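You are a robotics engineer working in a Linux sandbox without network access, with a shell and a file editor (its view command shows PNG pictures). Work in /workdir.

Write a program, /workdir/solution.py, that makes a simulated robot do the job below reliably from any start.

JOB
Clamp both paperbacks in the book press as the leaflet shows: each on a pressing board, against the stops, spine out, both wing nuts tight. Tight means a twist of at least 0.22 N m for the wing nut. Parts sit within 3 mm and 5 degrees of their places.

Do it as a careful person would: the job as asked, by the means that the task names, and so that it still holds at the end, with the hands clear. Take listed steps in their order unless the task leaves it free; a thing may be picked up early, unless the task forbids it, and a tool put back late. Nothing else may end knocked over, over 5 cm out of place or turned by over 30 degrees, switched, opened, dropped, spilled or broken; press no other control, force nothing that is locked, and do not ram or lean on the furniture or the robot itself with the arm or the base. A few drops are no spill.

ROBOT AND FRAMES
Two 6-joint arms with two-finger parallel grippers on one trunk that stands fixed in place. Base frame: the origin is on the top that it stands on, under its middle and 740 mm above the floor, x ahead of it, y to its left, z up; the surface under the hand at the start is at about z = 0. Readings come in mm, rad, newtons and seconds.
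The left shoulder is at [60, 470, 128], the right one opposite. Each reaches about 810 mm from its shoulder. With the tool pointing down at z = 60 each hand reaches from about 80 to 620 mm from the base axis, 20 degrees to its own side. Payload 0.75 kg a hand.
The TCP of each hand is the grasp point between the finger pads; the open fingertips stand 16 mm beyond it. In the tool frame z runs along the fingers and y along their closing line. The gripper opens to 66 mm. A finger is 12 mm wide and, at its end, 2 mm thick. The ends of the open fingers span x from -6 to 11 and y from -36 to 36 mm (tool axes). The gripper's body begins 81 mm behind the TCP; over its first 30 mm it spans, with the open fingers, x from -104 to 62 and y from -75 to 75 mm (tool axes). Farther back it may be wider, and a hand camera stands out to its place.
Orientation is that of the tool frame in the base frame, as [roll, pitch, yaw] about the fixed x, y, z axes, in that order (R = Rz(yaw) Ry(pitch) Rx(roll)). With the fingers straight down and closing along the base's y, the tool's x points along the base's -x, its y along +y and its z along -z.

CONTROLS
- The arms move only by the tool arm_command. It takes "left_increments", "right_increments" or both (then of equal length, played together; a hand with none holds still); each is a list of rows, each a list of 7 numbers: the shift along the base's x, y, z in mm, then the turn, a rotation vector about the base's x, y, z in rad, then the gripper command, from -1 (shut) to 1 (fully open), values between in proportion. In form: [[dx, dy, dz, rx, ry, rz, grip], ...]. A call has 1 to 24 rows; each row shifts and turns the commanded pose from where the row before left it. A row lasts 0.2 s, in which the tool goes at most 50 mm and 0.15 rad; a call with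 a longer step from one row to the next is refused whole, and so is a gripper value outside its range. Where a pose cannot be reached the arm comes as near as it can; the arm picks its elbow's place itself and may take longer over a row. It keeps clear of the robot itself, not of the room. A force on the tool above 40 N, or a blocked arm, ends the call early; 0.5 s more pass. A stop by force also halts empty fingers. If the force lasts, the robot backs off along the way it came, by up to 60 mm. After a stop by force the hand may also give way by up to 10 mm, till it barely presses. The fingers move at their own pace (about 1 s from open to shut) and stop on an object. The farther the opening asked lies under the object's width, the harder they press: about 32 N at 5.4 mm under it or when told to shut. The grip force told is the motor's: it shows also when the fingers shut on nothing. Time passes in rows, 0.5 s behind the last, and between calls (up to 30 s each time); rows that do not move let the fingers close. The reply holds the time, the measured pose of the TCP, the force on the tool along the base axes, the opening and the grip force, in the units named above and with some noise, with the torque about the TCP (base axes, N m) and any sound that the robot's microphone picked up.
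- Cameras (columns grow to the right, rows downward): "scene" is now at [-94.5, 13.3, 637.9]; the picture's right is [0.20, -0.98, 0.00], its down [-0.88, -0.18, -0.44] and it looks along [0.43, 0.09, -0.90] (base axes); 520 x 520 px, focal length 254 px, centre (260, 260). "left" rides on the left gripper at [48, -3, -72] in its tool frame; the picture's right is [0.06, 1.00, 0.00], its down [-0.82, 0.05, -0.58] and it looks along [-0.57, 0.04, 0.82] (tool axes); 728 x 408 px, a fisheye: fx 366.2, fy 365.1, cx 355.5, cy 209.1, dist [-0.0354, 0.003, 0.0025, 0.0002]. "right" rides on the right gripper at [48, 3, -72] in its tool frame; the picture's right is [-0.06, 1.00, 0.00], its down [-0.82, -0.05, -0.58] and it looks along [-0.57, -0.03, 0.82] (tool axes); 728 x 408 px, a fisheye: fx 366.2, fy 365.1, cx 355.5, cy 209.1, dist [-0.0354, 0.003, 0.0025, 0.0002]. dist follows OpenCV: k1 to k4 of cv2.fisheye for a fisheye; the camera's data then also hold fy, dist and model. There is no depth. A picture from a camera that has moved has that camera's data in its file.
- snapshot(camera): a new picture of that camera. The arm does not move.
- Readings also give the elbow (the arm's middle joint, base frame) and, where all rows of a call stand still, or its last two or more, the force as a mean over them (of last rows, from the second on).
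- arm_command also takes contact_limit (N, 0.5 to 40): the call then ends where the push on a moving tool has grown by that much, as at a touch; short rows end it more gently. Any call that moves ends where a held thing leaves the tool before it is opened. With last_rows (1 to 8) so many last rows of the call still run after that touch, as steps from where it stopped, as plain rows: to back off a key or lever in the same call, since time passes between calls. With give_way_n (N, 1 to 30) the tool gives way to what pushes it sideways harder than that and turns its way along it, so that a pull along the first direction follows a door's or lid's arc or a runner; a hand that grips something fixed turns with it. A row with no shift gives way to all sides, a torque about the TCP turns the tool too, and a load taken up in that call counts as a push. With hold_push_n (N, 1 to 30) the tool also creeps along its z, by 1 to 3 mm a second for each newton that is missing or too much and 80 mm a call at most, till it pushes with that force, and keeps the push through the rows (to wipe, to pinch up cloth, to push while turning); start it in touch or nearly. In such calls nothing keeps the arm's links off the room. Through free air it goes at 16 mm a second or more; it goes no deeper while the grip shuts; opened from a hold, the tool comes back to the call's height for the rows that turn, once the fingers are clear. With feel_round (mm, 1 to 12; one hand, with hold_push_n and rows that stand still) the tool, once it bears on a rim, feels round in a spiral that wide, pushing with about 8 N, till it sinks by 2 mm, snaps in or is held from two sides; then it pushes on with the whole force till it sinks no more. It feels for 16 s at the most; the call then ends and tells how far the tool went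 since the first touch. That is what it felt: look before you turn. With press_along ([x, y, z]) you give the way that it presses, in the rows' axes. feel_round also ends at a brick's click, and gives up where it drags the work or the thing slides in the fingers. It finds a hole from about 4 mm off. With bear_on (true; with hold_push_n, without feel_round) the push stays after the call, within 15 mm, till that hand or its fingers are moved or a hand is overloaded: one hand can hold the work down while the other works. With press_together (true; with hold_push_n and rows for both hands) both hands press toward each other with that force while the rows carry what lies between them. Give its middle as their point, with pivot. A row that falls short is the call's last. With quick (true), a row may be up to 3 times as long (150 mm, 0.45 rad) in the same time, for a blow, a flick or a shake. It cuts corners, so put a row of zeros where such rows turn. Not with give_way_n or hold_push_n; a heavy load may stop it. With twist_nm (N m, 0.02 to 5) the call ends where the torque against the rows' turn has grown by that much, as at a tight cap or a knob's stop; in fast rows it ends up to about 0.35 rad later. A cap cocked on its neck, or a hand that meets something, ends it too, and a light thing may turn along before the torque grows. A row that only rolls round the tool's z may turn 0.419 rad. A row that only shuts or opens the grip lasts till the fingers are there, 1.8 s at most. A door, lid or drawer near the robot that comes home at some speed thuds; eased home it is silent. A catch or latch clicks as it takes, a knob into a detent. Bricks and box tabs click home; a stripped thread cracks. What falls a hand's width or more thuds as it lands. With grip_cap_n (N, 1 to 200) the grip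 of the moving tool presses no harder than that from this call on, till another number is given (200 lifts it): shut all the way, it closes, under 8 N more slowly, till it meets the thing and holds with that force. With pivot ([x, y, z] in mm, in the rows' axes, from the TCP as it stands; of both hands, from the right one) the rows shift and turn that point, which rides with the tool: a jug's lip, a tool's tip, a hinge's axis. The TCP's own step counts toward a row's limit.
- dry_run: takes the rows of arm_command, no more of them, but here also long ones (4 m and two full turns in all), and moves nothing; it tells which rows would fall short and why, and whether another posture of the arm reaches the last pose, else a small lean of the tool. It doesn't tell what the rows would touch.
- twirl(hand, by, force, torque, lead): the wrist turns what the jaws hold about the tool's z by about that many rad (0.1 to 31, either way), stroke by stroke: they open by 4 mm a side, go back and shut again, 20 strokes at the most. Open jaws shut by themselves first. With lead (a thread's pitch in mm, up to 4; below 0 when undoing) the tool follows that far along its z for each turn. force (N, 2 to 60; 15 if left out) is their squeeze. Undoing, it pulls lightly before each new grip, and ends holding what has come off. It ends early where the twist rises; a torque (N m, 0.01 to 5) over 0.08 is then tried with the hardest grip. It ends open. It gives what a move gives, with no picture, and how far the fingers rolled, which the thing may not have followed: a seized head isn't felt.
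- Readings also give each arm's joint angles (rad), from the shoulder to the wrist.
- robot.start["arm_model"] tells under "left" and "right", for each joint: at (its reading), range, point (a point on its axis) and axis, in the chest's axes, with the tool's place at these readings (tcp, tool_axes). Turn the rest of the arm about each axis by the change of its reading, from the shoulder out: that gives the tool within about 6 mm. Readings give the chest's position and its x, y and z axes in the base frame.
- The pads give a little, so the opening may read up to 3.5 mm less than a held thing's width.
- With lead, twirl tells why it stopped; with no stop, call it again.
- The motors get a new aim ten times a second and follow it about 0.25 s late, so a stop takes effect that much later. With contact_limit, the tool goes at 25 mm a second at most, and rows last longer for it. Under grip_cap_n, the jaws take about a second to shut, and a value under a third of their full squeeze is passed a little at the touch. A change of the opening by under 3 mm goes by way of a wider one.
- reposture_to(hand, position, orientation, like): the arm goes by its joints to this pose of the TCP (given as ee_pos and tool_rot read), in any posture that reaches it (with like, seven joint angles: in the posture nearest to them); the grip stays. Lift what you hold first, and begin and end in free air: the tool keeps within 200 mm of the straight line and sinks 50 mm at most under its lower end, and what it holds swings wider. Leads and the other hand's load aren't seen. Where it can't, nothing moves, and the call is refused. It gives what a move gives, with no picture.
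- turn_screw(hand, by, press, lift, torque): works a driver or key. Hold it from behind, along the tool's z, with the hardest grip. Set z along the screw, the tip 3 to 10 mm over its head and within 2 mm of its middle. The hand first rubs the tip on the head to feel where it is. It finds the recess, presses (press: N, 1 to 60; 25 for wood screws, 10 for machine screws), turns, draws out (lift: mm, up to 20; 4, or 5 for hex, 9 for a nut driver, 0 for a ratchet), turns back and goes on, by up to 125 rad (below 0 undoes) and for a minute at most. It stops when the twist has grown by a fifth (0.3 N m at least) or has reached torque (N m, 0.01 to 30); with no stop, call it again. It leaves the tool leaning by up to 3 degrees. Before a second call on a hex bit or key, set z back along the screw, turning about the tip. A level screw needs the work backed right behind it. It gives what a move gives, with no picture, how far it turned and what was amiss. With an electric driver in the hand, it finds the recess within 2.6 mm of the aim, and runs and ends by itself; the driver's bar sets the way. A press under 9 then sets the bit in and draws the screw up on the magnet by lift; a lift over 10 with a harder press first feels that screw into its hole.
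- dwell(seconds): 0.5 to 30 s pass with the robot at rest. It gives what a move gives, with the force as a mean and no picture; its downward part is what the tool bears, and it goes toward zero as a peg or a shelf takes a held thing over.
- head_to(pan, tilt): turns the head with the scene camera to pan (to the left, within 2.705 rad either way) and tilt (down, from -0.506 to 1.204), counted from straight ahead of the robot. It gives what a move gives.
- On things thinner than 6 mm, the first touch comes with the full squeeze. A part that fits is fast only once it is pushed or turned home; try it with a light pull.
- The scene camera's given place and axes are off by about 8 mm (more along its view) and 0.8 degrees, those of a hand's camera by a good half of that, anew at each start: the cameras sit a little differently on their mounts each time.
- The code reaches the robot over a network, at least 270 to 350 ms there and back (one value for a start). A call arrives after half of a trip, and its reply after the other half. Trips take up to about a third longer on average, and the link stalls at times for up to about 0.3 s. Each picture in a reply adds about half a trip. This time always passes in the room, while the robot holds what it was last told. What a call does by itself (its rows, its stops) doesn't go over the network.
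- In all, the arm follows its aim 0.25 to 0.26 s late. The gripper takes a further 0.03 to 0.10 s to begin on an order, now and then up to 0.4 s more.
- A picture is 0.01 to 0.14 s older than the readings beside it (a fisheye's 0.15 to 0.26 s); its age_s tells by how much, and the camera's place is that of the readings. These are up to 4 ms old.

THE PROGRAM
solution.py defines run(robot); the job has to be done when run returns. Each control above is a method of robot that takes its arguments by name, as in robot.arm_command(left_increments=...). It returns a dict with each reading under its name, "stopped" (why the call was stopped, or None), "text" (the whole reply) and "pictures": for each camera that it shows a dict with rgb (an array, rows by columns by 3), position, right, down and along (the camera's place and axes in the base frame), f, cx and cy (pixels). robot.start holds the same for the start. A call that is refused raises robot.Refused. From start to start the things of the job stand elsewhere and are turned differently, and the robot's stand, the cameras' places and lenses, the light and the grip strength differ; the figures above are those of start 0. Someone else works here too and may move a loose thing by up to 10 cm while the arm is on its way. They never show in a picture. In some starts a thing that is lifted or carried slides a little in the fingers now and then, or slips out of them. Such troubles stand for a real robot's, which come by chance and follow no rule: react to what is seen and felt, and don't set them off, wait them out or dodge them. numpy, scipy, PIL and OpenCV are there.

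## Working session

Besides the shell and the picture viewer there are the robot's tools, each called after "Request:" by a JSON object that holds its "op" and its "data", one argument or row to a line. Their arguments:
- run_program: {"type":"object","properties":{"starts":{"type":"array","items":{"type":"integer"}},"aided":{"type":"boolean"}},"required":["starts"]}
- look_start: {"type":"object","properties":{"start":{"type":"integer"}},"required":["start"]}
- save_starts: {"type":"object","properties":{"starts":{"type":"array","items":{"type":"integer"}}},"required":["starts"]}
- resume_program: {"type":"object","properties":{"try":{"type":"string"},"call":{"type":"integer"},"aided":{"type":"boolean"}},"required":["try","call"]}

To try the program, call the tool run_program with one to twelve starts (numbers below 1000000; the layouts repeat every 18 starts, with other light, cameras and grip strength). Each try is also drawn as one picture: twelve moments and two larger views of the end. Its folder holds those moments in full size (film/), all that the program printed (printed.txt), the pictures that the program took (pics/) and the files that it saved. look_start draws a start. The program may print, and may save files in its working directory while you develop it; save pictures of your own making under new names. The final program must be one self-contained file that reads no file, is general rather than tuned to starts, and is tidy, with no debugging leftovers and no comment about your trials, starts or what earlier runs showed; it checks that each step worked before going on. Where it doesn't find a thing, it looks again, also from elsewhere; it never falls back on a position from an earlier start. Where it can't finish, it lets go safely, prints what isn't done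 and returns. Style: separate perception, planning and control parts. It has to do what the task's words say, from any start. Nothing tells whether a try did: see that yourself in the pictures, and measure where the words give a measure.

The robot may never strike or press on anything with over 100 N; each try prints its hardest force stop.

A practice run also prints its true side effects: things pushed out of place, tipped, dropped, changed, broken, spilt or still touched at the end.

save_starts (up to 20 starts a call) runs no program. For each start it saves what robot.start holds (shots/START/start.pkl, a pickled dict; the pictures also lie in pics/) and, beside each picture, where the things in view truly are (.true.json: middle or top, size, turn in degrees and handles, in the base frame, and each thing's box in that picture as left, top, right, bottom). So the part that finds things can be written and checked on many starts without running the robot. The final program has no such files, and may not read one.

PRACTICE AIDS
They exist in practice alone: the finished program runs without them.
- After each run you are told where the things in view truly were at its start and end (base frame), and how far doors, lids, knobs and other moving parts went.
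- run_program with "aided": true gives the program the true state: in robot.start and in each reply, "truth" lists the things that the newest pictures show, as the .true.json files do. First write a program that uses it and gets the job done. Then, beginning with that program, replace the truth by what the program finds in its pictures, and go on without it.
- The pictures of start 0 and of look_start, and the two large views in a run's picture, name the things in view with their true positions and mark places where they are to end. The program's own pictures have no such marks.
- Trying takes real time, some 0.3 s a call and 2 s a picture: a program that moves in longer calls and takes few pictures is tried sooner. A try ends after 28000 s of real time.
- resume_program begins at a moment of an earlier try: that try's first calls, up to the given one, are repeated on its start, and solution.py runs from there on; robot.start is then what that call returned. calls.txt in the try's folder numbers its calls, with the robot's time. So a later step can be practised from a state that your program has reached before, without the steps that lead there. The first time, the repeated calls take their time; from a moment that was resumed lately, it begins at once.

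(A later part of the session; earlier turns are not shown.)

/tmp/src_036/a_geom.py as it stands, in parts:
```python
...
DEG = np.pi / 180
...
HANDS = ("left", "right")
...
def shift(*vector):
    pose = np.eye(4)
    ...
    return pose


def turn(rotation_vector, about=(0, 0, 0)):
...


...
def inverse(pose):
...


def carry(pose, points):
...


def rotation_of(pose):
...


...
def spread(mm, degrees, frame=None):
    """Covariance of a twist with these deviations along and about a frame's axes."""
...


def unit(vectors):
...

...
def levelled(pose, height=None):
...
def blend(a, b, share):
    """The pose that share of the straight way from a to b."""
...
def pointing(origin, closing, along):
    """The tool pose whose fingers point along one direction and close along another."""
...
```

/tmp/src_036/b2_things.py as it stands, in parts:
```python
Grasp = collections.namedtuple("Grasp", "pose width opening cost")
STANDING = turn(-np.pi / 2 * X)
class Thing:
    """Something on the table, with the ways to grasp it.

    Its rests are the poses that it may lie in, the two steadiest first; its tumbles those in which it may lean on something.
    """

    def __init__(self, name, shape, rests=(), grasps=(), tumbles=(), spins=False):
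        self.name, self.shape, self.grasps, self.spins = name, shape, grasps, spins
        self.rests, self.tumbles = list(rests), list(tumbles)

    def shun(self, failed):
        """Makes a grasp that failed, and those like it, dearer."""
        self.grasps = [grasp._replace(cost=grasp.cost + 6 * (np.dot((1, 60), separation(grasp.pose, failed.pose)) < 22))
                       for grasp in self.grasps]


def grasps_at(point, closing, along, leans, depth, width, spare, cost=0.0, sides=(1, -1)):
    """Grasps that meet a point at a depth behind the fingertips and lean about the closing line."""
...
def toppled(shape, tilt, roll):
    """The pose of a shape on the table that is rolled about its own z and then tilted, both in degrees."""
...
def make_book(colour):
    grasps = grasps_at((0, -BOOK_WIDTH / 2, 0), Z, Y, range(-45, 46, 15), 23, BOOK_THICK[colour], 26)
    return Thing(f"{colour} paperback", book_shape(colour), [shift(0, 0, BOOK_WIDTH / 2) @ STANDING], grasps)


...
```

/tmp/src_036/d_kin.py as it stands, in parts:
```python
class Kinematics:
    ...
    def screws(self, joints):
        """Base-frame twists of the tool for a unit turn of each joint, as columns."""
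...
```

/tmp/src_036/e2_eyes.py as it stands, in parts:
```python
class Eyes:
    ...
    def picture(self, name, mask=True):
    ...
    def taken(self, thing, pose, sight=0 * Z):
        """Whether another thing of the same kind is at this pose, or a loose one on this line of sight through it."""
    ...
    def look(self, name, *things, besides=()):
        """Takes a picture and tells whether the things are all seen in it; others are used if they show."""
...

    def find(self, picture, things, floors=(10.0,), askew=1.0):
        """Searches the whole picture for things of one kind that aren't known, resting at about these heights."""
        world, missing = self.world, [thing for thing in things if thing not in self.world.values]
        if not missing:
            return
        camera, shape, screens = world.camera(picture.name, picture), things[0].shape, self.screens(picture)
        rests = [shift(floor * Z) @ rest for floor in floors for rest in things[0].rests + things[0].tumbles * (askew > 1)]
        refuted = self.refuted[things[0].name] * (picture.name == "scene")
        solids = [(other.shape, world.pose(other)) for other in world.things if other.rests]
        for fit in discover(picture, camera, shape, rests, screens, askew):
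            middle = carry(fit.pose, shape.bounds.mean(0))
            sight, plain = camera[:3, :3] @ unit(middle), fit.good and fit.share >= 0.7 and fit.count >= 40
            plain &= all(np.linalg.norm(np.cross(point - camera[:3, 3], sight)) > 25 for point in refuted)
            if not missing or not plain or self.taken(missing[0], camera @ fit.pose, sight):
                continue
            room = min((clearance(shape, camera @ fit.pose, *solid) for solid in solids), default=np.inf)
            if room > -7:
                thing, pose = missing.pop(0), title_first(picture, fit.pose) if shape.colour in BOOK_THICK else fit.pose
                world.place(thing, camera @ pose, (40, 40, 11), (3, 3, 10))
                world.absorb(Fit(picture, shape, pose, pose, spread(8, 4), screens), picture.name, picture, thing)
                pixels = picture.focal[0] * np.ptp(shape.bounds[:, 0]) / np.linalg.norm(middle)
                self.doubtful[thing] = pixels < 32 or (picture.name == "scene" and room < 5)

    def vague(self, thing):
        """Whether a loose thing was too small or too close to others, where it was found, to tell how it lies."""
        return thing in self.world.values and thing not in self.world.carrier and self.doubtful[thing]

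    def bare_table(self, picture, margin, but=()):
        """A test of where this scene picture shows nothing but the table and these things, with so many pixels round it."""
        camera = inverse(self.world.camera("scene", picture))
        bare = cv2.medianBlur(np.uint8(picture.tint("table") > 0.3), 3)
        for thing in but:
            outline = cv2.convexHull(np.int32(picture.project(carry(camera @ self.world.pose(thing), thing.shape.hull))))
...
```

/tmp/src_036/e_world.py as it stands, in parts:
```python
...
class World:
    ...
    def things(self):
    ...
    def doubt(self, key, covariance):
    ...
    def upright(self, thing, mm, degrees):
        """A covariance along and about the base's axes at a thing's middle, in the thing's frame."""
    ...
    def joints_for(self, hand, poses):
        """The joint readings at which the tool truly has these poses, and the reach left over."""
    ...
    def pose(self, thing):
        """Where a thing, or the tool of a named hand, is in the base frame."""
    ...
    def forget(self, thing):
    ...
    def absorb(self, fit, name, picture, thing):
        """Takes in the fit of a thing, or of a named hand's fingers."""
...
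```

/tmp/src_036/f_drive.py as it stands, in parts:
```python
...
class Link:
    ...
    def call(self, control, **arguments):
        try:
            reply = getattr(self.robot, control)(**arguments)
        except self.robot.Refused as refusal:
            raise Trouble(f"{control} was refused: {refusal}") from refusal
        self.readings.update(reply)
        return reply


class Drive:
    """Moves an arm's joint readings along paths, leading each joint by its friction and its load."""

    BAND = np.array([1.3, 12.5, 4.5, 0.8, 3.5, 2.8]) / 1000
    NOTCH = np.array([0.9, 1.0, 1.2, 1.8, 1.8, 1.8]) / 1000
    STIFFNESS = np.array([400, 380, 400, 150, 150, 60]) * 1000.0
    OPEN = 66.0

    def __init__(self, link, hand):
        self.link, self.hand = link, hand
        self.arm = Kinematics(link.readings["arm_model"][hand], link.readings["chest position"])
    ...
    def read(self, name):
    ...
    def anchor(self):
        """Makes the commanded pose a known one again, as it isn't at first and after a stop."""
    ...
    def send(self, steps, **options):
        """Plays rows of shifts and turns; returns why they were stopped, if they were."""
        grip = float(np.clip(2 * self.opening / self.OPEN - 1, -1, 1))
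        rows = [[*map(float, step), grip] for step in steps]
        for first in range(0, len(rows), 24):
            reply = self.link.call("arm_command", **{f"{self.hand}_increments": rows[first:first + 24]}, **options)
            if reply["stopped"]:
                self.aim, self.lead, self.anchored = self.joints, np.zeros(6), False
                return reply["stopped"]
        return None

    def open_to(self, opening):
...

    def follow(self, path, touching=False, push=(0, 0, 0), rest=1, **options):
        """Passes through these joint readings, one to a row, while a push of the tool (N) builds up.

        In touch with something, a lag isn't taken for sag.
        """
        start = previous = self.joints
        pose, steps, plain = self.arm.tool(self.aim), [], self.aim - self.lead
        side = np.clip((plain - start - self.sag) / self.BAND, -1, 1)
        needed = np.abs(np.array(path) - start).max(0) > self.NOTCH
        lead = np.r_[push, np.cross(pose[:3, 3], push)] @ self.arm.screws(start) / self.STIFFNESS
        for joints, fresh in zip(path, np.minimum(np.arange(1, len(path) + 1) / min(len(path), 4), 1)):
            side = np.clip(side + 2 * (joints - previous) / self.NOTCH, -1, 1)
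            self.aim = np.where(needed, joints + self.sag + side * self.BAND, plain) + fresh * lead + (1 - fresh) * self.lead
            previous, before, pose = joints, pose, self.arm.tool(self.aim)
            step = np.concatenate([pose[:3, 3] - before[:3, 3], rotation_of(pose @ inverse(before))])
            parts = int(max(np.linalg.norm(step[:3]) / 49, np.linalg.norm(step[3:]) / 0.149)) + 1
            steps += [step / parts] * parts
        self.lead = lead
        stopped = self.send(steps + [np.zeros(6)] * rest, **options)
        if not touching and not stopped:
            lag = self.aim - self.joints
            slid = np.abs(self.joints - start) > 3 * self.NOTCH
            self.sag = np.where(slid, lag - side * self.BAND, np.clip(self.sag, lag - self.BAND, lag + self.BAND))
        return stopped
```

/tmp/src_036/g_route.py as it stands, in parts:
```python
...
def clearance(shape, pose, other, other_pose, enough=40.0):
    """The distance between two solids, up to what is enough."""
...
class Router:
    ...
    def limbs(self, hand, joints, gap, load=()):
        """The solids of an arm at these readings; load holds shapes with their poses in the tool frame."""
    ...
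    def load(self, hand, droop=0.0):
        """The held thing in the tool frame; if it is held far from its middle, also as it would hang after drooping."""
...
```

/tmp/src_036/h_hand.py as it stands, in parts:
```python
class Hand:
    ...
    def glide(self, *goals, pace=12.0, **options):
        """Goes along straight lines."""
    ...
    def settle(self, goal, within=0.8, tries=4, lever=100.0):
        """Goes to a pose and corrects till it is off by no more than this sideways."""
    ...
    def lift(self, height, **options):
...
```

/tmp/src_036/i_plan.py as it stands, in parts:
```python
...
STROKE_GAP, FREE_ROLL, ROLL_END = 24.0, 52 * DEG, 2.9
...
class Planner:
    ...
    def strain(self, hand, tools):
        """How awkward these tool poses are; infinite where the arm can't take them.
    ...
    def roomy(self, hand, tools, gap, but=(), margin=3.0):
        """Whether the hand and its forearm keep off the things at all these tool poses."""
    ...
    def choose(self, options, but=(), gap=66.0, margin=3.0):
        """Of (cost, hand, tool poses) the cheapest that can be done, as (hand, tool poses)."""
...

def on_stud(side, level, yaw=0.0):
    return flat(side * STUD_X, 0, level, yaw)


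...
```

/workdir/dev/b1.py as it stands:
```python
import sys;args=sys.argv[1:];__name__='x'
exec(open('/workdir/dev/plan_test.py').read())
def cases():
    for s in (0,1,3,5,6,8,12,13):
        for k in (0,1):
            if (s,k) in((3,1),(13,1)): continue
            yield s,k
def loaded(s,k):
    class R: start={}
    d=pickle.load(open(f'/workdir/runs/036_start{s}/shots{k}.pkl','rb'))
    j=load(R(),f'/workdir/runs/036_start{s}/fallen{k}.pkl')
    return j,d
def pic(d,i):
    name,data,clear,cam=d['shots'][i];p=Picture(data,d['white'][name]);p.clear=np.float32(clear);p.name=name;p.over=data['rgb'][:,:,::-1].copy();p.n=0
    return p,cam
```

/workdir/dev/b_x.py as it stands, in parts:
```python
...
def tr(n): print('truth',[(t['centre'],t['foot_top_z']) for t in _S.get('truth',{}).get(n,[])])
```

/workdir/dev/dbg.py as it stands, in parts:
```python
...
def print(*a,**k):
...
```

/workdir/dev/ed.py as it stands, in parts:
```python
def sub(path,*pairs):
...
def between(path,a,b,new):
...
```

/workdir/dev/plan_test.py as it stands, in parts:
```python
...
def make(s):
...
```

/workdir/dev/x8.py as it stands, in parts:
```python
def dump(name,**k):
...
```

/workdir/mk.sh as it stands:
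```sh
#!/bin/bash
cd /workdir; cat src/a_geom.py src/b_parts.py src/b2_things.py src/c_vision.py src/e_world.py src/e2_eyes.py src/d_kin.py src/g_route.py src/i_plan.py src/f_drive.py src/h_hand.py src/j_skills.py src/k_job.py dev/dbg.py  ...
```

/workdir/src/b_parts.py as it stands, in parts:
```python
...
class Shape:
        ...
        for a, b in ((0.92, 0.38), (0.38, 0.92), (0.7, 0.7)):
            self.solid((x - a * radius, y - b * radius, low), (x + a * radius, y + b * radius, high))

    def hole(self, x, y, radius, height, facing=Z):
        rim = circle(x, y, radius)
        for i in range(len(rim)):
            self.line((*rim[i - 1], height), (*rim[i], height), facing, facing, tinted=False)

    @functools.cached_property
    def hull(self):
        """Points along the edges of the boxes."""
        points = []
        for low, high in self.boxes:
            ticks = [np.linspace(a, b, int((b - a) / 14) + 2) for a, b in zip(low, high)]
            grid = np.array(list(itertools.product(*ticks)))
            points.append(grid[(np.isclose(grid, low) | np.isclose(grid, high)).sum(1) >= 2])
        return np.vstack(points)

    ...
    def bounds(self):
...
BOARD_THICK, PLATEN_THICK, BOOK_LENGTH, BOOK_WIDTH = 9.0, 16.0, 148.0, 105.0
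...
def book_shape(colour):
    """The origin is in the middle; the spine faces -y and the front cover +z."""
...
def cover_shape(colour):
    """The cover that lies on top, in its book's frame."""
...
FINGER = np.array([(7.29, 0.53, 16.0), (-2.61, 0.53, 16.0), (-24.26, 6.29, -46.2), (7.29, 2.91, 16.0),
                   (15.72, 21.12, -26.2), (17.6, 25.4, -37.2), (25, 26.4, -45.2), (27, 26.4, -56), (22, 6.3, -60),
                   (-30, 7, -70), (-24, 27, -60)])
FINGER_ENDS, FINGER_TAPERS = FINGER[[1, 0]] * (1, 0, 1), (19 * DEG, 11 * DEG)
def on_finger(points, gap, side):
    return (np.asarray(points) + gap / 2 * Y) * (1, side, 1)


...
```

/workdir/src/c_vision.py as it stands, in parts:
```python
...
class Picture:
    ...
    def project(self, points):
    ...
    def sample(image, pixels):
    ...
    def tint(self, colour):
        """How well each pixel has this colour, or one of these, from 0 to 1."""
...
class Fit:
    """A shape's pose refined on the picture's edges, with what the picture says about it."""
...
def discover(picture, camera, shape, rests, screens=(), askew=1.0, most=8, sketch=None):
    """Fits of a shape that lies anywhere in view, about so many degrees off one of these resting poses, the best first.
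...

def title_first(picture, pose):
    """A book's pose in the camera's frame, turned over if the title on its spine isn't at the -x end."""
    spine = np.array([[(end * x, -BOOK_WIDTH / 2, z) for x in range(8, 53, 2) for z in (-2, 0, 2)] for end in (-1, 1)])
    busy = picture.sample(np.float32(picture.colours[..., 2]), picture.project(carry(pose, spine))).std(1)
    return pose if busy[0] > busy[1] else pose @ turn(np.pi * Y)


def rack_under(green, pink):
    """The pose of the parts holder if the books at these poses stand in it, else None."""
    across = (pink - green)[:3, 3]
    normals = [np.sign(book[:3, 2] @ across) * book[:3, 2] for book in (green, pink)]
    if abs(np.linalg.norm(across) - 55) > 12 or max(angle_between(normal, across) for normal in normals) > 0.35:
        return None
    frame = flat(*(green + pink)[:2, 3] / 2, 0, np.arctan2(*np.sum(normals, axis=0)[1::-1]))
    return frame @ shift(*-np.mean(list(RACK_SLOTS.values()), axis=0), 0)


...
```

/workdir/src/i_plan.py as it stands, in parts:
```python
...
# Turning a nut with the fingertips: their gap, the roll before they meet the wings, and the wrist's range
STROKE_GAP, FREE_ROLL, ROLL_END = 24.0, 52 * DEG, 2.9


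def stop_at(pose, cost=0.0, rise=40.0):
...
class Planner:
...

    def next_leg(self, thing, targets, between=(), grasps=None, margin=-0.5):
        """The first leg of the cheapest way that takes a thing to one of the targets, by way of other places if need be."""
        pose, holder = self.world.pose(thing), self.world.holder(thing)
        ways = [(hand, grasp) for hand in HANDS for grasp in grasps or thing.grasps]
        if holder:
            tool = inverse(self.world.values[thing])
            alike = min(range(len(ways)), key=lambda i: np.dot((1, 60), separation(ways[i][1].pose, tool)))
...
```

View /tmp/m.png

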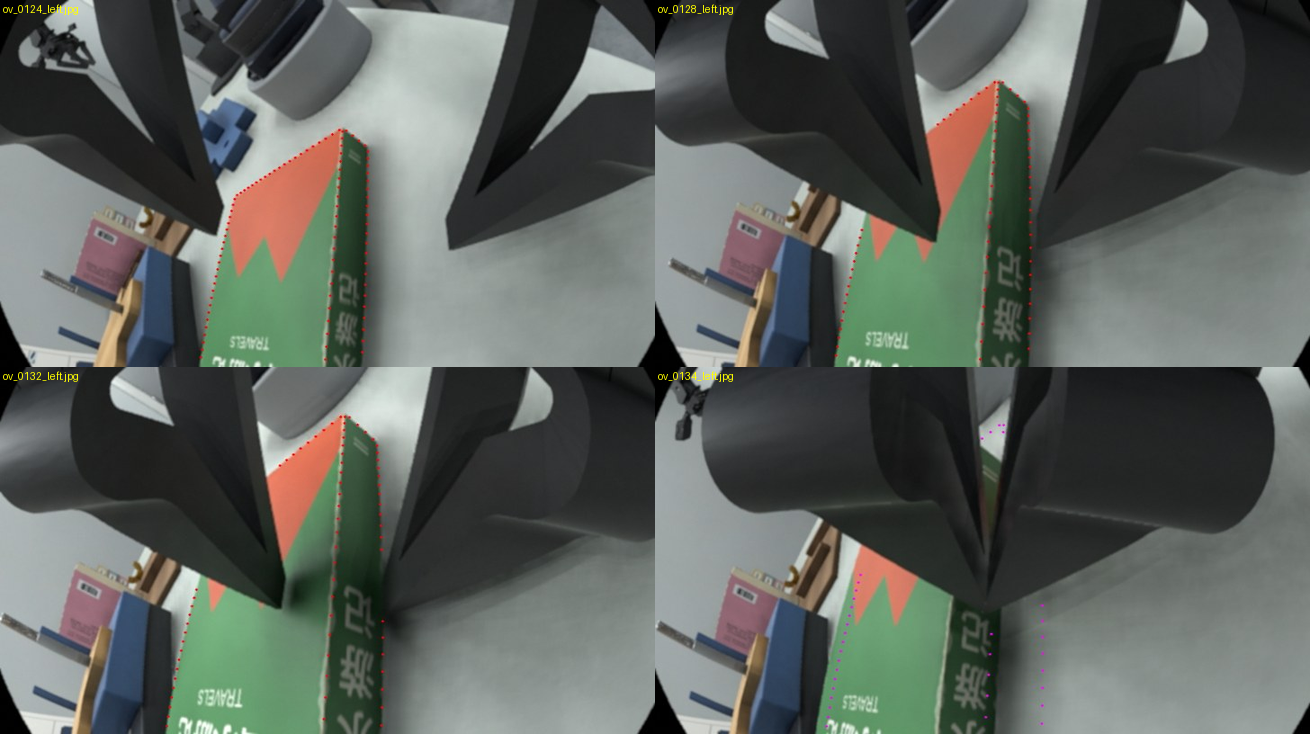

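```bash
cd /workdir && cat > /tmp/x.py <<'E'
def run(robot):
  try:
    j=load(robot,'/workdir/runs/038_start12/ready.pkl');book=j.books[0];w=j.world;h,k,G=_S['extra'];hand=j.hands[h]
    for cap in (4,8,16):
        hand.drive.anchor()
        hand.drive.open_to(34);hand.settle(shift(6*Z)@w.pose(book)@G@shift(-6*Z),1.0);j.eyes.look(h,book);hand.drive.open_to(27)
        hand.settle(shift(-1.5*Z)@w.pose(book)@G,0.7);j.eyes.look(h,book)
        hand.drive.opening=0;print(hand.drive.send(np.zeros((12,6)),grip_cap_n=cap));print('cap',cap,'gap',hand.drive.gap,hand.drive.read('grasp_force'));j.eyes.picture(h);tr(book.name)
        if hand.drive.gap>8:
            B=w.pose(book)@turn(k*np.pi/2*Z);half=(BOOK_WIDTH if k%2==0 else BOOK_LENGTH)/2;T0=hand.pose
            for a in (3,8,15):
                T=B@turn(-a*DEG*X,np.array([0,half,-10]))@inverse(B)@T0
                try: hand.glide(T,pace=2.0)
                except Trouble as t: print(t)
                print(a,'gap',hand.drive.gap);j.eyes.picture(h);tr(book.name)
                if hand.drive.gap<3: break
        hand.drive.anchor();hand.drive.open_to(40);hand.lift(25);w.doubt(book,w.upright(book,(12,12,0),(0,0,5)));j.eyes.look(h,book)
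  except Exception: print(traceback.format_exc()[-900:])
E
./mk.sh dev/b_x.py /tmp/x.py
```

```text
(no output)
```

Request:
{"op": "resume_program", "data": {
  "try": "038_start12",
  "call": 132,
  "aided": true
}}

```text
start 12: the program ran to its end; ended at 403 s after 54 calls; force stops 0; side effects: none; picture: runs/039_start12/film.png
truly, at the start (base frame, mm): press base middle [326.0, 95.0, 67.0], turned -175.0 degrees; pressing board middle [232.0, 408.0, 27.0], turned -94.0 degrees; green paperback middle [401.0, -68.0, 61.0], turned -90.0 degrees; pressing board middle [349.0, 399.0, 27.0], turned -94.0 degrees; pink paperback middle [402.0, -123.0, 61.0], turned -90.0 degrees; press platen middle [137.0, -147.0, 21.0], turned -77.0 degrees; wing nut middle [379.0, -242.0, 20.0], turned -114.0 degrees; wing nut middle [479.0, -245.0, 20.0], turned -146.0 degrees; press parts holder middle [347.0, -153.0, 15.0], turned -90.0 degrees; book press leaflet middle [608.0, 183.0, 133.0], turned -89.0 degrees; board rest middle [290.0, 403.0, 11.0], turned -94.0 degrees
truly, at the end (base frame, mm): press base middle [326.0, 95.0, 67.0], turned -175.0 degrees; pressing board middle [327.0, 96.0, 55.0], turned -174.0 degrees; green paperback middle [130.0, 127.0, 10.0], turned 172.0 degrees; pressing board middle [349.0, 399.0, 27.0], turned -94.0 degrees; pink paperback middle [401.0, -123.0, 61.0], turned -90.0 degrees; press platen middle [137.0, -147.0, 21.0], turned -77.0 degrees; wing nut middle [379.0, -243.0, 20.0], turned -114.0 degrees; wing nut middle [479.0, -245.0, 20.0], turned -146.0 degrees; board rest middle [290.0, 403.0, 11.0], turned -94.0 degrees; press parts holder middle [347.0, -154.0, 15.0], turned -90.0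 degrees
None
cap 4 gap 23.1 3.7
truth [([108.0, 147.0, 10.0], [0.0, 20.0])]
3 gap 6.0
truth [([113.0, 142.0, 10.0], [0.0, 20.0])]
the left hand was stopped in row 3 (left hand): the held thing left the tool; the commanded pose is now the measured one
8 gap 0.0
truth [([116.0, 140.0, 10.0], [0.0, 20.0])]
None
cap 8 gap 22.4 7.0
truth [([117.0, 138.0, 10.0], [0.0, 20.0])]
3 gap 2.6
truth [([122.0, 133.0, 10.0], [0.0, 20.0])]
None
cap 16 gap 17.0 15.5
truth [([127.0, 130.0, 10.0], [0.0, 20.0])]
3 gap 0.0
truth [([130.0, 127.0, 10.0], [0.0, 20.0])]
```

```bash
cd /workdir; diff -rq src /tmp/src_036; for d in runs/035_start*; do echo $d $(grep -h "TRUTH" $d/log.txt | cut -c1-170 | head -2) $(ls $d/*.pkl | xargs -n1 basename); done | cut -c1-330; grep -n "PRINT\|STOPPED" runs/034_start95/log.txt | head -5 | cut -c1-200; python dev/mont.py /tmp/m.png 4 0.75 0 $(for d in runs/035_start*; do ls $d/pics/*scene.png | tail -1; done) $(ls runs/034_start95/pics/*scene.png | tail -1)
```

```text
Files src/b_parts.py and /tmp/src_036/b_parts.py differ
Files src/c_vision.py and /tmp/src_036/c_vision.py differ
runs/035_start0 step1.pkl
runs/035_start1 step1.pkl
runs/035_start12 step1.pkl
runs/035_start13 step1.pkl
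runs/035_start15 step1.pkl
runs/035_start17 step1.pkl
runs/035_start2 [115] TRUTH {'name': 'green paperback', 'centre': [318.0, 120.0, 69.0], 'size': [20.0, 105.0, 148.0], 'yaw': -76.0, 'tilt': 90, 'foot_top_z': [59.0, 79.0]} fallen0.pkl shots0.pkl step1.pkl
runs/035_start3 step1.pkl
runs/035_start5 step1.pkl
runs/035_start6 step1.pkl
runs/035_start8 step1.pkl
runs/035_start9 step1.pkl
247:[246] STOPPED arm_command stopped in row 10 (left hand): the held thing left the tool; the commanded pose is now the measured one
248:[246] PRINT Trouble: the left hand was stopped in row 10 (left hand): the held thing left the tool; the commanded pose is now the measured one.
307:[304] PRINT Trouble: the pink paperback doesn't stay where it was.
366:[363] PRINT Trouble: the pink paperback doesn't stay where it was.
433:[419] PRINT Trouble: the pink paperback doesn't stay where it was.
```

View /tmp/m.png

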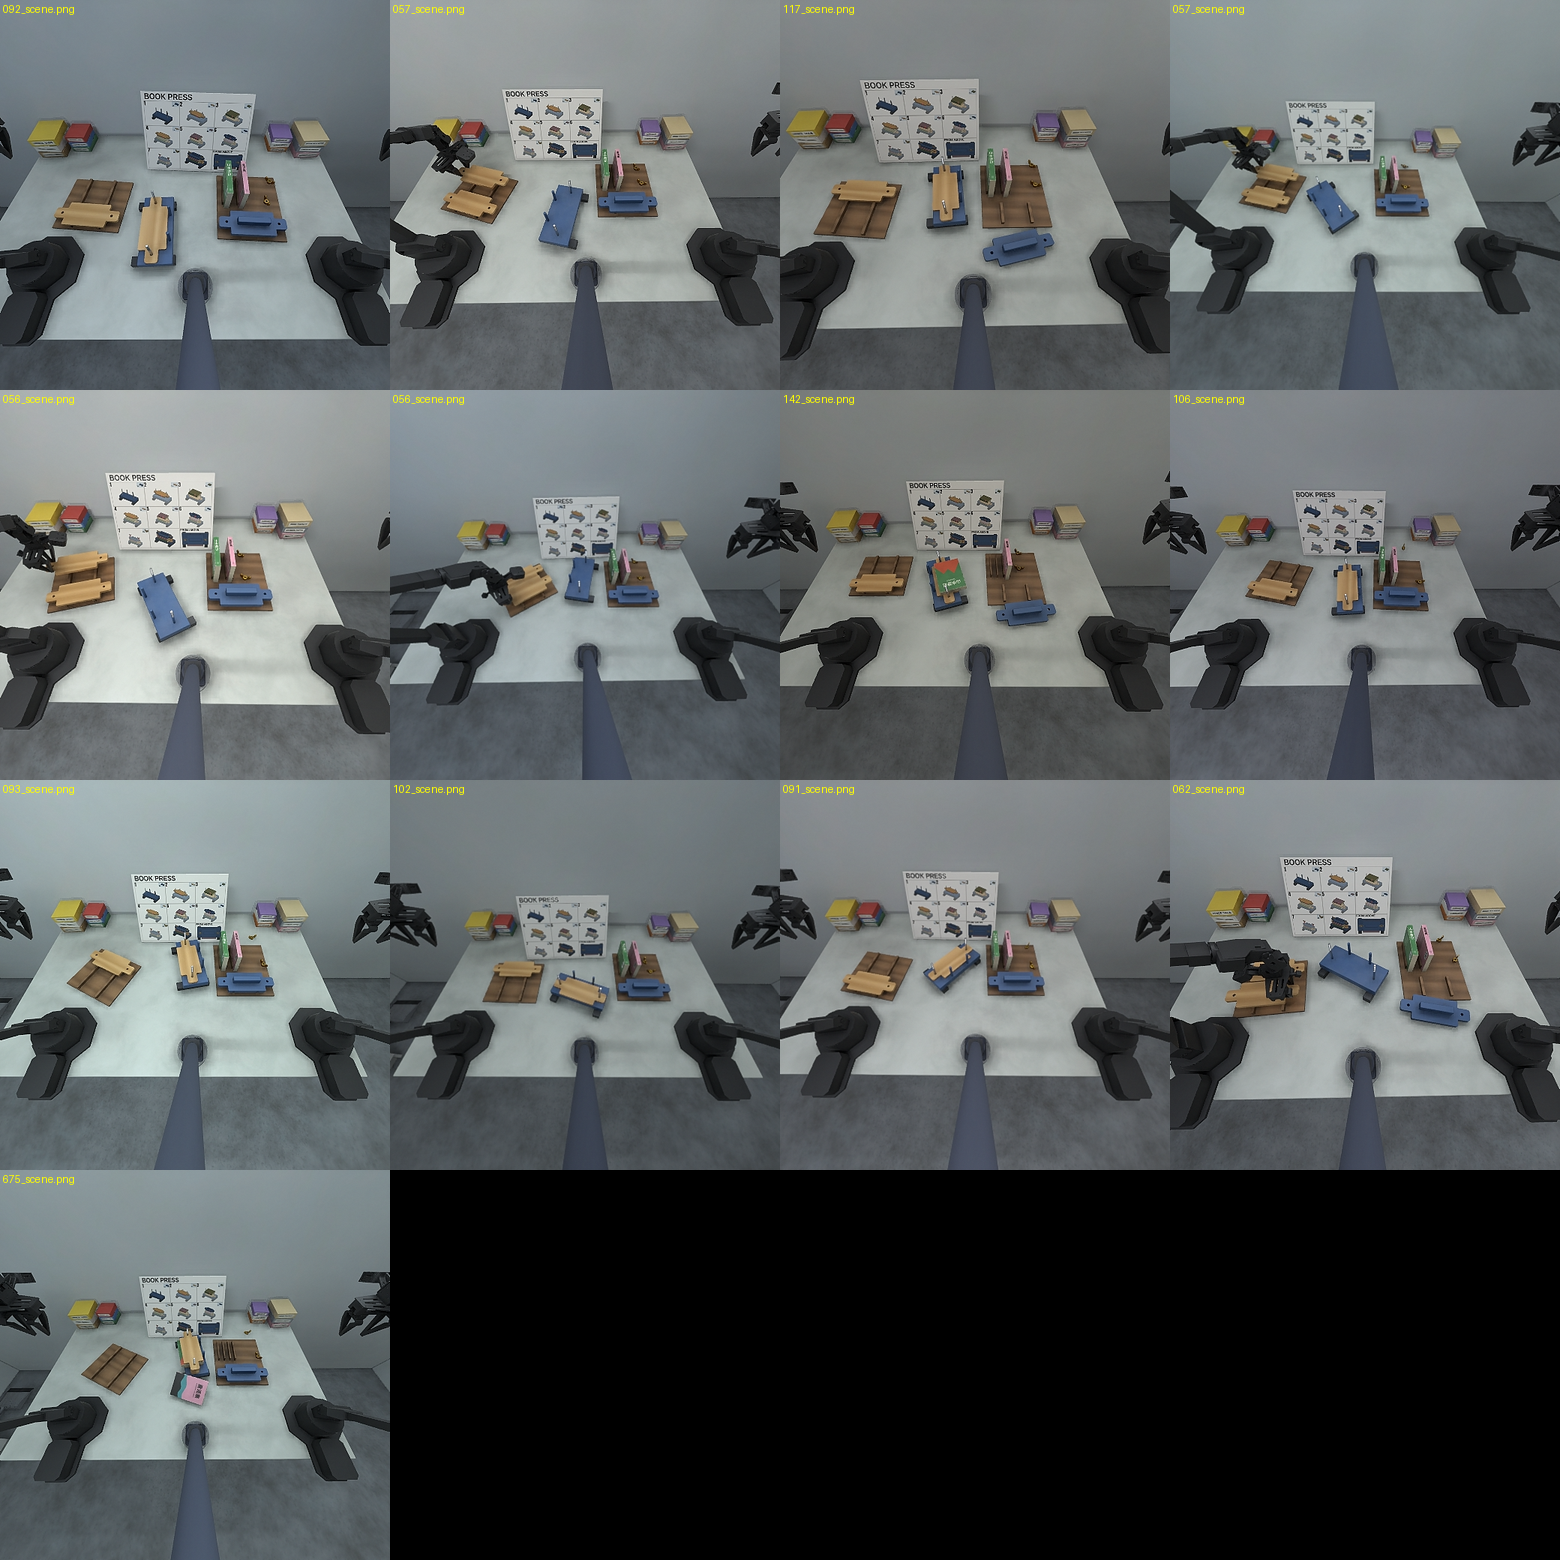

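```bash
cd /workdir && python - <<'E'
import sys;sys.path.insert(0,'dev')
from ed import *
# ---- things
sub('src/b2_things.py','''    Its rests are the poses that it may lie in, the two steadiest first; its tumbles those in which it may lean on something.
    """

    def __init__(self, name, shape, rests=(), grasps=(), tumbles=(), spins=False):
        self.name, self.shape, self.grasps, self.spins = name, shape, grasps, spins
        self.rests, self.tumbles = list(rests), list(tumbles)
''','''    Its rests are the poses that it is looked for in, its tumbles those that it may fall into,
    and its stands those that it may be set down in.
    """

    def __init__(self, name, shape, rests=(), grasps=(), tumbles=(), spins=False, cover=None):
        self.name, self.shape, self.grasps, self.spins, self.cover = name, shape, grasps, spins, cover
        self.rests, self.tumbles, self.stands = list(rests), list(tumbles), list(rests[:2])
''','''    return Thing(f"{colour} paperback", book_shape(colour), [shift(0, 0, BOOK_WIDTH / 2) @ STANDING], grasps)
''','''    shape = book_shape(colour)
    angles = [(0, 0), (58, 0), (58, 90), *itertools.product((18, 38), (-45, 0, 45, 90)), *itertools.product((68, 90), (-15, 0, 15, 90))]
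    tumbles = [toppled(shape, *pair) for pair in angles]
    return Thing(f"{colour} paperback", shape, [shift(0, 0, BOOK_WIDTH / 2) @ STANDING], grasps, tumbles, cover=cover_shape(colour))


def on_ends(book):
    return [toppled(book.shape, 90, roll) for roll in (-90, 90)]


def scoops(book):
    """Grasps all round a book that may be canted against its covers, each with the grasp that it becomes in lifting."""
    thickness, pairs = np.ptp(book.shape.bounds[:, 2]), []
    for quarter, place, cant in itertools.product(range(4), (-0.65, 0, 0.65), np.array([-35, -20, 0, 20, 35]) * DEG):
        length, width = (BOOK_WIDTH, BOOK_LENGTH) if quarter % 2 else (BOOK_LENGTH, BOOK_WIDTH)
        edge = turn(quarter * np.pi / 2 * Z) @ shift(place * length / 2, -width / 2, 0)
        depth, side = 20 - 10 * abs(cant), 1 if cant >= 0 else -1
        span = thickness / np.cos(cant) + depth * abs(np.tan(cant))
        canted = edge @ shift(-side * thickness / 2 * Z) @ turn(-cant * X) @ shift(side * span / 2 * Z)
        cost = (0, 5, 8, 5)[quarter] + 3 * abs(place) + 4 * abs(cant)
        for grasp in grasps_at(0 * Z, Z, Y, range(-44, 45, 22), depth, thickness, 26, cost):
            pairs.append((Grasp(canted @ grasp.pose, 0, span + 10, grasp.cost), grasp._replace(pose=edge @ grasp.pose)))
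    return pairs
''')
# ---- vision
sub('src/c_vision.py','''def rack_under(''','''def spine_first(picture, book, pose):
    """Of the four poses in the camera's frame at which a book looks alike in outline, the one that its print agrees with."""
    _, y, z = book.shape.bounds[1]
    marks = [((55 * end, 20 * side, z * face), face * Z, end < 0 or (face < 0 and side > 0))
             for end, side, face in itertools.product((-1, 1), repeat=3)]
    marks += [((x, side * y, 0), side * Y, (side < 0) * (0.5 if x < 0 else 1)) for x in (-40, -20, 20, 40) for side in (-1, 1)]
    points, normals, tints = (np.array(column, float) for column in zip(*marks))
    patches = points[:, None] + np.cross(normals[:, None], list(itertools.product((-4, 0, 4), repeat=3)))

    def misfit(pose):
        pixels = picture.project(carry(pose, patches))
        facing = np.clip((unit(inverse(pose)[:3, 3] - points) * normals).sum(1) - 0.1, 0, 0.3)
        seen = picture.sample(picture.tint(book.shape.colour), pixels).mean(1)
        return (facing * picture.sample(picture.clear, pixels).min(1)) @ (seen - tints) ** 2

    return min((pose @ turn(np.pi * axis) for axis in (0 * Z, X, Y, Z)), key=misfit)


def rack_under(''')
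between('src/e2_eyes.py','    def find(self','    def vague(','''    def find(self, picture, things, floors=(10.0,), askew=1.0):
        """Searches the whole picture for things of one kind that aren't known, resting at about these heights.

        If they may be askew by more than a degree, they may also have tumbled.
        """
        world, missing = self.world, [thing for thing in things if thing not in self.world.values]
        if not missing:
            return
        camera, screens = world.camera(picture.name, picture), self.screens(picture)
        shape, cover = things[0].shape, things[0].cover
        rests = [shift(floor * Z) @ rest for floor in floors for rest in things[0].rests + things[0].tumbles * (askew > 1)]
        fallen = cover and askew > 1
        fits = discover_fallen(picture, camera, things[0], rests, screens, askew) if fallen else discover(picture, camera, shape, rests, screens, askew)
        refuted = self.refuted[things[0].name] * (picture.name == "scene")
        solids = [(other.shape, world.pose(other)) for other in world.things if other.rests]
        for fit in fits:
            middle = carry(fit.pose, shape.bounds.mean(0))
            sight, plain = camera[:3, :3] @ unit(middle), fit.good and fit.share >= 0.7 and fit.count >= 40
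            plain &= all(np.linalg.norm(np.cross(point - camera[:3, 3], sight)) > 25 for point in refuted)
            if not missing or not plain or self.taken(missing[0], camera @ fit.pose, sight):
                continue
            room = min((clearance(shape, camera @ fit.pose, *solid) for solid in solids), default=np.inf)
            if room > -7:
                thing = missing.pop(0)
                pose = spine_first(picture, thing, fit.pose) if fallen else title_first(picture, fit.pose) if cover else fit.pose
                world.place(thing, camera @ pose, (40, 40, 11), (3, 3, 10))
                world.absorb(Fit(picture, shape, pose, pose, spread(8, 4), screens), picture.name, picture, thing)
                pixels = picture.focal[0] * np.ptp(shape.bounds[:, 0]) / np.linalg.norm(middle)
                found_again = cover and not fallen and thing in self.doubtful
                self.doubtful[thing] = pixels < 32 or (picture.name == "scene" and room < 5) or bool(found_again)

''')
sub('src/c_vision.py','''def title_first(''','''def discover_fallen(picture, camera, book, rests, screens, askew):
    """Clear fits of a book near one of these poses, the best first; where it lies rather flat, it is sought by its cover."""
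    fits = []
    for sketch in (None, book.cover):
        chosen = [rest for rest in rests if (rest[2, 2] > 0.5) == bool(sketch)]
        fits += discover(picture, camera, book.shape, chosen, screens, askew, 2, sketch)
    return sorted((fit for fit in fits if fit.support > 30), key=lambda fit: -fit.support * max(fit.contrast, 0) ** 0.5)


def title_first(''')
# ---- planning
sub('src/i_plan.py','''    def next_leg(self, thing, targets''','''    def scoop(self, book):
        """The hand and the pair of grasps with which a fallen book can be taken by a raised edge and stood up, or None."""
        pose, options = self.world.pose(book), []
        for hand, (grasp, held) in itertools.product(HANDS, book.scoops):
            steepest = min((stand @ held.pose)[2, 2] for stand in book.rests + on_ends(book))
            tools = np.array([shift(rise * Z) @ pose @ grasp.pose @ shift(-back * Z) for rise, back in ((0, 0), (0, 24), (0, 45), (SCOOP_RISE, 0))])
            if steepest < -0.6 and carry(tools[0], on_finger(FINGER[:4], grasp.opening, np.array([[[1]], [[-1]]])))[..., 2].min() > 2:
                options.append((grasp.cost / 2 + self.strain(hand, tools).max(), hand, grasp, held, tools))
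        options = sorted((option for option in options if np.isfinite(option[0])), key=lambda option: option[0])
        for margin, (_, hand, grasp, held, tools) in itertools.product((3.0, 0.5), options):
            if self.roomy(hand, tools, grasp.opening, [book], margin):
                return hand, grasp, held
        return None

    def next_leg(self, thing, targets''','''STROKE_GAP, FREE_ROLL, ROLL_END = 24.0, 52 * DEG, 2.9
''','''STROKE_GAP, FREE_ROLL, ROLL_END = 24.0, 52 * DEG, 2.9
SCOOP_RISE = 90.0
''')
sub('src/b_parts.py','''    return (np.asarray(points) + gap / 2 * Y) * (1, side, 1)''','''    return (np.asarray(points) + gap / 2 * Y) * (X + side * Y + Z)''')
E
./mk.sh; cat > /tmp/t3.py <<'E'
exec(open('/workdir/dev/b1.py').read())
out={}
for s,k in cases():
    j,d=loaded(s,k);book=j.books[k];w=j.world;w.forget(book);t=time.time()
    _,j.planner.bare=make(s)
    for i in (1,2):
        p,cam=pic(d,i);screens=[(x.shape,inverse(cam)@w.pose(x)) for x in w.things]
        fits=discover_fallen(p,cam,book,[shift(f*Z)@r for f in (4,30) for r in book.rests+book.tumbles],screens,6.)
        if fits:
            P=cam@spine_first(p,book,fits[0].pose);out.setdefault((s,k),P);_print(s,k,i,'at',P[:3,3],'spine dir',-P[:3,1],'front',P[:3,2],'%d %.2f'%(fits[0].count,fits[0].share))
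pickle.dump(out,open('/tmp/fallen.pkl','wb'))
E
(python /tmp/t3.py > /tmp/t3.out 2>&1 &) ; sleep 1; echo
```

```text
(no output)
```

```bash
cd /workdir && python - <<'E'
import sys;sys.path.insert(0,'dev')
from ed import *
sub('src/b2_things.py','''def scoops(book):''','''@functools.cache
def scoops(book):''')
sub('src/i_plan.py','book.scoops)','scoops(book))','''    def next_leg(self, thing, targets''','''    def raisers(self, book):
        """For each hand the tool poses with which both press on a lying book's ends and stand it up, and its poses; or None."""
        pose = self.world.pose(book)
        lying = pose if pose[2, 2] > 0 else pose @ turn(np.pi * Y)
        plans, obstacles = [], self.router.obstacles([book])
        for slide in (0, -25, -50, 25):
            poses = rising(book, lying, slide)
            if min(clearance(book.shape, place, *obstacle) for place in poses[3:] for obstacle in obstacles) < 3:
                continue
            for first in (-1, 1):
                plan = {hand: self.choose([(cost, hand, tools) for cost, tools in end_presses(poses, side)], [book], 0.0)[1]
                        for hand, side in zip(HANDS, (first, -first))}
                if all(tools is not None for tools in plan.values()) and self.apart(plan):
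                    plans.append((sum(self.strain(hand, tools).max() for hand, tools in plan.items()), plan, poses[-1] @ inverse(lying) @ pose))
            if plans:
                return min(plans, key=lambda plan: plan[0])[1:]
        return None

    def apart(self, plan):
        """Whether the arms keep off each other as the tools pass these poses together."""
        left, right = ([self.router.limbs(hand, joints, 0) for joints in self.world.joints_for(hand, plan[hand])[0]] for hand in HANDS)
        return all(self.router.room(one, other, -20.0) > 15 for one, other in zip(left, right))

    def next_leg(self, thing, targets''','''def on_stud(''','''def rising(book, lying, slide):
    """The poses of a lying book whose spine is raised till it stands on its fore edge, which slides so far on the way."""
    edge = book.shape.bounds[1] * (0, 1, -1)
    level = levelled(lying, -edge[2])
    level = shift(*(carry(lying, edge) - carry(level, edge))[:2], 0) @ level
    return np.array([blend(lying, level, share) @ shift(slide * min(2 * share, 1) * Y) @ turn(-share * np.pi / 2 * X, edge)
                     for share in np.linspace(0, 1, 10)])


def end_presses(poses, side):
    """Tool poses that come down beside an end of a rising book and press on it near the spine, with the fingers shut; each with its cost."""
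    options, frame = [], levelled(poses[0], 0) @ turn(side * np.pi / 2 * Z)
    points = poses[:, :3] @ (side * BOOK_LENGTH / 2, 14 - BOOK_WIDTH / 2, 2, 1)
    points = np.vstack([points[0] + carry(frame, [(0, -16, 60), (0, -7, 0)]) - frame[:3, 3], points])
    for turned, lean, swing in itertools.product((0, 1), (21, 33, 45), (0, -20, 20, -40, 40)):
        tool = turn(swing * DEG * Y) @ turn(lean * DEG * X) @ pointing(0 * Z, (2 * turned - 1) * X, -Z)
        tool = shift(-frame[:3, 3]) @ frame @ tool @ shift(-FINGER_ENDS[turned])
        options.append((2.5 * turned, np.array([shift(point) @ tool for point in points])))
    return options


def on_stud(''')
sub('src/f_drive.py','''        grip = float(np.clip(2 * self.opening / self.OPEN - 1, -1, 1))
        rows = [[*map(float, step), grip] for step in steps]
        for first in range(0, len(rows), 24):
            reply = self.link.call("arm_command", **{f"{self.hand}_increments": rows[first:first + 24]}, **options)
            if reply["stopped"]:
                self.aim, self.lead, self.anchored = self.joints, np.zeros(6), False
                return reply["stopped"]
        return None
''','''        return self.link.play({self: steps}, **options)

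    def rows(self, steps):
        return [[*map(float, step), float(np.clip(2 * self.opening / self.OPEN - 1, -1, 1))] for step in steps]
''','''        self.readings.update(reply)
        return reply
''','''        self.readings.update(reply)
        return reply

    def play(self, steps, **options):
        """Plays as many shifts and turns for each of these drives; returns why they were stopped, if they were."""
        for first in range(0, max(map(len, steps.values())), 24):
            rows = {f"{drive.hand}_increments": drive.rows(own[first:first + 24]) for drive, own in steps.items()}
            stopped = self.call("arm_command", **rows, **options)["stopped"]
            if stopped:
                for drive in steps:
                    drive.aim, drive.lead, drive.anchored = drive.joints, np.zeros(6), False
                return stopped
        return None
''','''        """Plays rows of shifts and turns; returns why they were stopped, if they were."""
''','')
between('src/f_drive.py','    def follow(',None,'''    def steps(self, path, push=(0, 0, 0)):
        """The shifts and turns that pass through these joint readings while a push of the tool (N) builds up.

        Also tells on which side of its friction each joint ends.
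        """
        start = previous = self.joints
        pose, steps, plain = self.arm.tool(self.aim), [], self.aim - self.lead
        side = np.clip((plain - start - self.sag) / self.BAND, -1, 1)
        needed = np.abs(np.array(path) - start).max(0) > self.NOTCH
        lead = np.r_[push, np.cross(pose[:3, 3], push)] @ self.arm.screws(start) / self.STIFFNESS
        for joints, fresh in zip(path, np.minimum(np.arange(1, len(path) + 1) / min(len(path), 4), 1)):
            side = np.clip(side + 2 * (joints - previous) / self.NOTCH, -1, 1)
            self.aim = np.where(needed, joints + self.sag + side * self.BAND, plain) + fresh * lead + (1 - fresh) * self.lead
            previous, before, pose = joints, pose, self.arm.tool(self.aim)
            step = np.concatenate([pose[:3, 3] - before[:3, 3], rotation_of(pose @ inverse(before))])
            parts = int(max(np.linalg.norm(step[:3]) / 49, np.linalg.norm(step[3:]) / 0.149)) + 1
            steps += [step / parts] * parts
        self.lead = lead
        return steps, side

    def follow(self, path, touching=False, push=(0, 0, 0), rest=1, **options):
        """Passes through these joint readings, one to a row. In touch with something, a lag isn't taken for sag."""
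        start = self.joints
        steps, side = self.steps(path, push)
        stopped = self.send(steps + [np.zeros(6)] * rest, **options)
        if not touching and not stopped:
            lag = self.aim - self.joints
            slid = np.abs(self.joints - start) > 3 * self.NOTCH
            self.sag = np.where(slid, lag - side * self.BAND, np.clip(self.sag, lag - self.BAND, lag + self.BAND))
        return stopped


''')
E
./mk.sh; sleep 100; cat /tmp/t3.out
```

```text
(no output)
```

```bash
cd /workdir && cat > /tmp/t4.py <<'E'
exec(open('/workdir/dev/b1.py').read())
out=pickle.load(open('/tmp/fallen.pkl','rb'))
for (s,k),P in out.items():
    j,d=loaded(s,k);book=j.books[k];w=j.world;_,j.planner.bare=make(s);t=time.time()
    tr=d['truth'][book.name][0];P=P.copy();P[:3,3]=tr['centre'];w.place(book,P,1,1)
    r=j.planner.scoop(book);t1=time.time()
    q=abs(P[2,2])>0.9 and j.planner.raisers(book)
    _print(s,k,P[:3,3],'tilt %.0f'%(np.arccos(abs(P[2,2]))/DEG),'scoop',r and (r[0],r[1].pose[:3,3],'cost %.1f'%r[1].cost,'down %.2f'%(P@r[1].pose)[2,2]),'%.0fs'%(t1-t),'raise',q and q[1][:3,3],'%.0fs'%(time.time()-t1),flush=True)
E
while pgrep -f t3.py >/dev/null; do sleep 3; done; cat /tmp/t3.out; timeout 400 python /tmp/t4.py
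```

```text
0 0 1 at [268.6 -36.9  58.7] spine dir [0.  0.1 1. ] front [-1. -0.  0.] 132 0.96
0 0 2 at [269.7 -37.5  56.3] spine dir [0.  0.1 1. ] front [-1. -0.  0.] 165 0.93
0 1 1 at [130.3 -71.2  76.6] spine dir [-0.4 -0.9  0. ] front [-0.9  0.4  0. ] 162 0.93
0 1 2 at [129.9 -71.4  72.7] spine dir [-0.4 -0.9 -0. ] front [-0.9  0.4 -0. ] 129 1.00
1 0 1 at [198.  -43.9  36.1] spine dir [-0.2 -1.   0.1] front [ 0.2 -0.1 -1. ] 102 0.93
1 0 2 at [198.6 -44.2  35.3] spine dir [-0.2 -1.   0.1] front [ 0.2 -0.1 -1. ] 135 0.85
1 1 1 at [ 147.6 -240.8   12.7] spine dir [-0.9 -0.5 -0.1] front [ 0.1 -0.  -1. ] 132 0.96
1 1 2 at [ 146.5 -239.8   12.6] spine dir [-0.9 -0.5 -0.1] front [ 0.1  0.  -1. ] 129 0.93
3 0 2 at [358.8 -86.7  77.9] spine dir [ 0.  -0.5  0.8] front [-0.2 -0.8 -0.5] 85 0.94
5 0 1 at [192.1 154.9  52.2] spine dir [-0. -0.  1.] front [-1.  0. -0.] 140 0.97
5 0 2 at [191.2 156.   51.6] spine dir [-0. -0.  1.] front [-1.  0. -0.] 140 0.99
5 1 1 at [ 395.5 -161.9   37.7] spine dir [1.  0.2 0. ] front [-0. -0.  1.] 124 0.95
5 1 2 at [ 397.1 -164.1   39.2] spine dir [1.  0.2 0. ] front [-0. -0.  1.] 129 0.92
6 0 1 at [ 380.  -108.6   13.5] spine dir [-0.1  1.  -0.1] front [0.  0.1 1. ] 131 0.89
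6 0 2 at [ 377.9 -108.3   12.2] spine dir [-0.1  1.  -0.1] front [0.  0.1 1. ] 126 0.91
6 1 1 at [ -6.7 140.8   8. ] spine dir [-0.9 -0.5 -0. ] front [ 0.  0. -1.] 124 0.95
6 1 2 at [ -7.4 141.7   8.5] spine dir [-0.9 -0.5 -0. ] front [ 0.  0. -1.] 136 0.99
8 0 1 at [372.5 -47.9  50.1] spine dir [0.  1.  0.2] front [-0.2 -0.2  1. ] 131 0.89
8 0 2 at [372.  -47.3  50.4] spine dir [0.  1.  0.2] front [-0.2 -0.2  1. ] 126 0.87
8 1 1 at [ 199.8 -272.2   31.8] spine dir [0.9 0.2 0.5] front [-0.4 -0.1  0.9] 95 0.89
8 1 2 at [ 200.1 -272.    32.7] spine dir [0.9 0.2 0.5] front [-0.4 -0.1  0.9] 162 0.96
12 0 1 at [118.1 163.1   8.3] spine dir [-0.8  0.6 -0. ] front [-0. -0.  1.] 161 0.95
12 0 2 at [118.1 163.5   8.4] spine dir [-0.8  0.6  0. ] front [ 0. -0.  1.] 133 0.90
12 1 1 at [ 232.3 -170.2   65.7] spine dir [0.1 0.  1. ] front [ 0.3 -1.  -0. ] 158 0.94
12 1 2 at [ 230.4 -171.2   65.2] spine dir [0.1 0.  1. ] front [ 0.3 -1.  -0. ] 133 0.94
13 0 1 at [325.   54.1  52.6] spine dir [0. 0. 1.] front [-1.   0.1  0. ] 139 0.96
13 0 2 at [326.2  55.5  54.8] spine dir [-0. -0.  1.] front [-1.   0.1  0. ] 165 0.84
0 0 [264. -38.  58.] tilt 90 scoop ('right', array([  1.5, -48.8,   0. ]), 'cost 1.1', 'down -0.95') 1s raise False 0s
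0 1 [126. -73.  74.] tilt 90 scoop ('right', array([70., -0.,  0.]), 'cost 5.0', 'down -1.00') 1s raise False 0s
1 0 [198. -43.  34.] tilt 16 scoop ('right', array([ -0.8, -44.3,  -5.1]), 'cost 3.5', 'down -0.68') 1s raise None 0s
1 1 [ 147. -240.   13.] tilt 4 scoop None 1s raise [ 157.2 -234.9   52.5] 0s
3 0 [ 367. -117.   86.] tilt 59 scoop ('right', array([ 48.1, -47.4,  -2.6]), 'cost 3.3', 'down -0.97') 1s raise False 0s
5 0 [191. 153.  53.] tilt 90 scoop ('left', array([  0. , -48.5,   0. ]), 'cost 0.0', 'down -1.00') 1s raise False 0s
5 1 [ 392. -165.   39.] tilt 0 scoop None 1s raise None 0s
6 0 [ 383. -105.   15.] tilt 6 scoop None 1s raise None 0s
6 1 [ -3. 145.   9.] tilt 0 scoop None 1s raise None 1s
8 0 [369. -46.  50.] tilt 14 scoop ('right', array([ 65.8, -34.9,   5.1]), 'cost 10.5', 'down -0.46') 1s raise None 0s
8 1 [ 198. -270.   31.] tilt 27 scoop ('right', array([-48.1, -45.5,   5.2]), 'cost 4.4', 'down -0.88') 1s raise False 0s
12 0 [118. 165.  10.] tilt 1 scoop None 1s raise None 1s
12 1 [ 233. -168.   66.] tilt 89 scoop ('right', array([  0. , -48.5,   0. ]), 'cost 0.0', 'down -1.00') 1s raise False 0s
13 0 [321.  54.  53.] tilt 90 scoop ('left', array([ -1.5, -48.8,   0. ]), 'cost 1.1', 'down -0.93') 1s raise False 0s
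```

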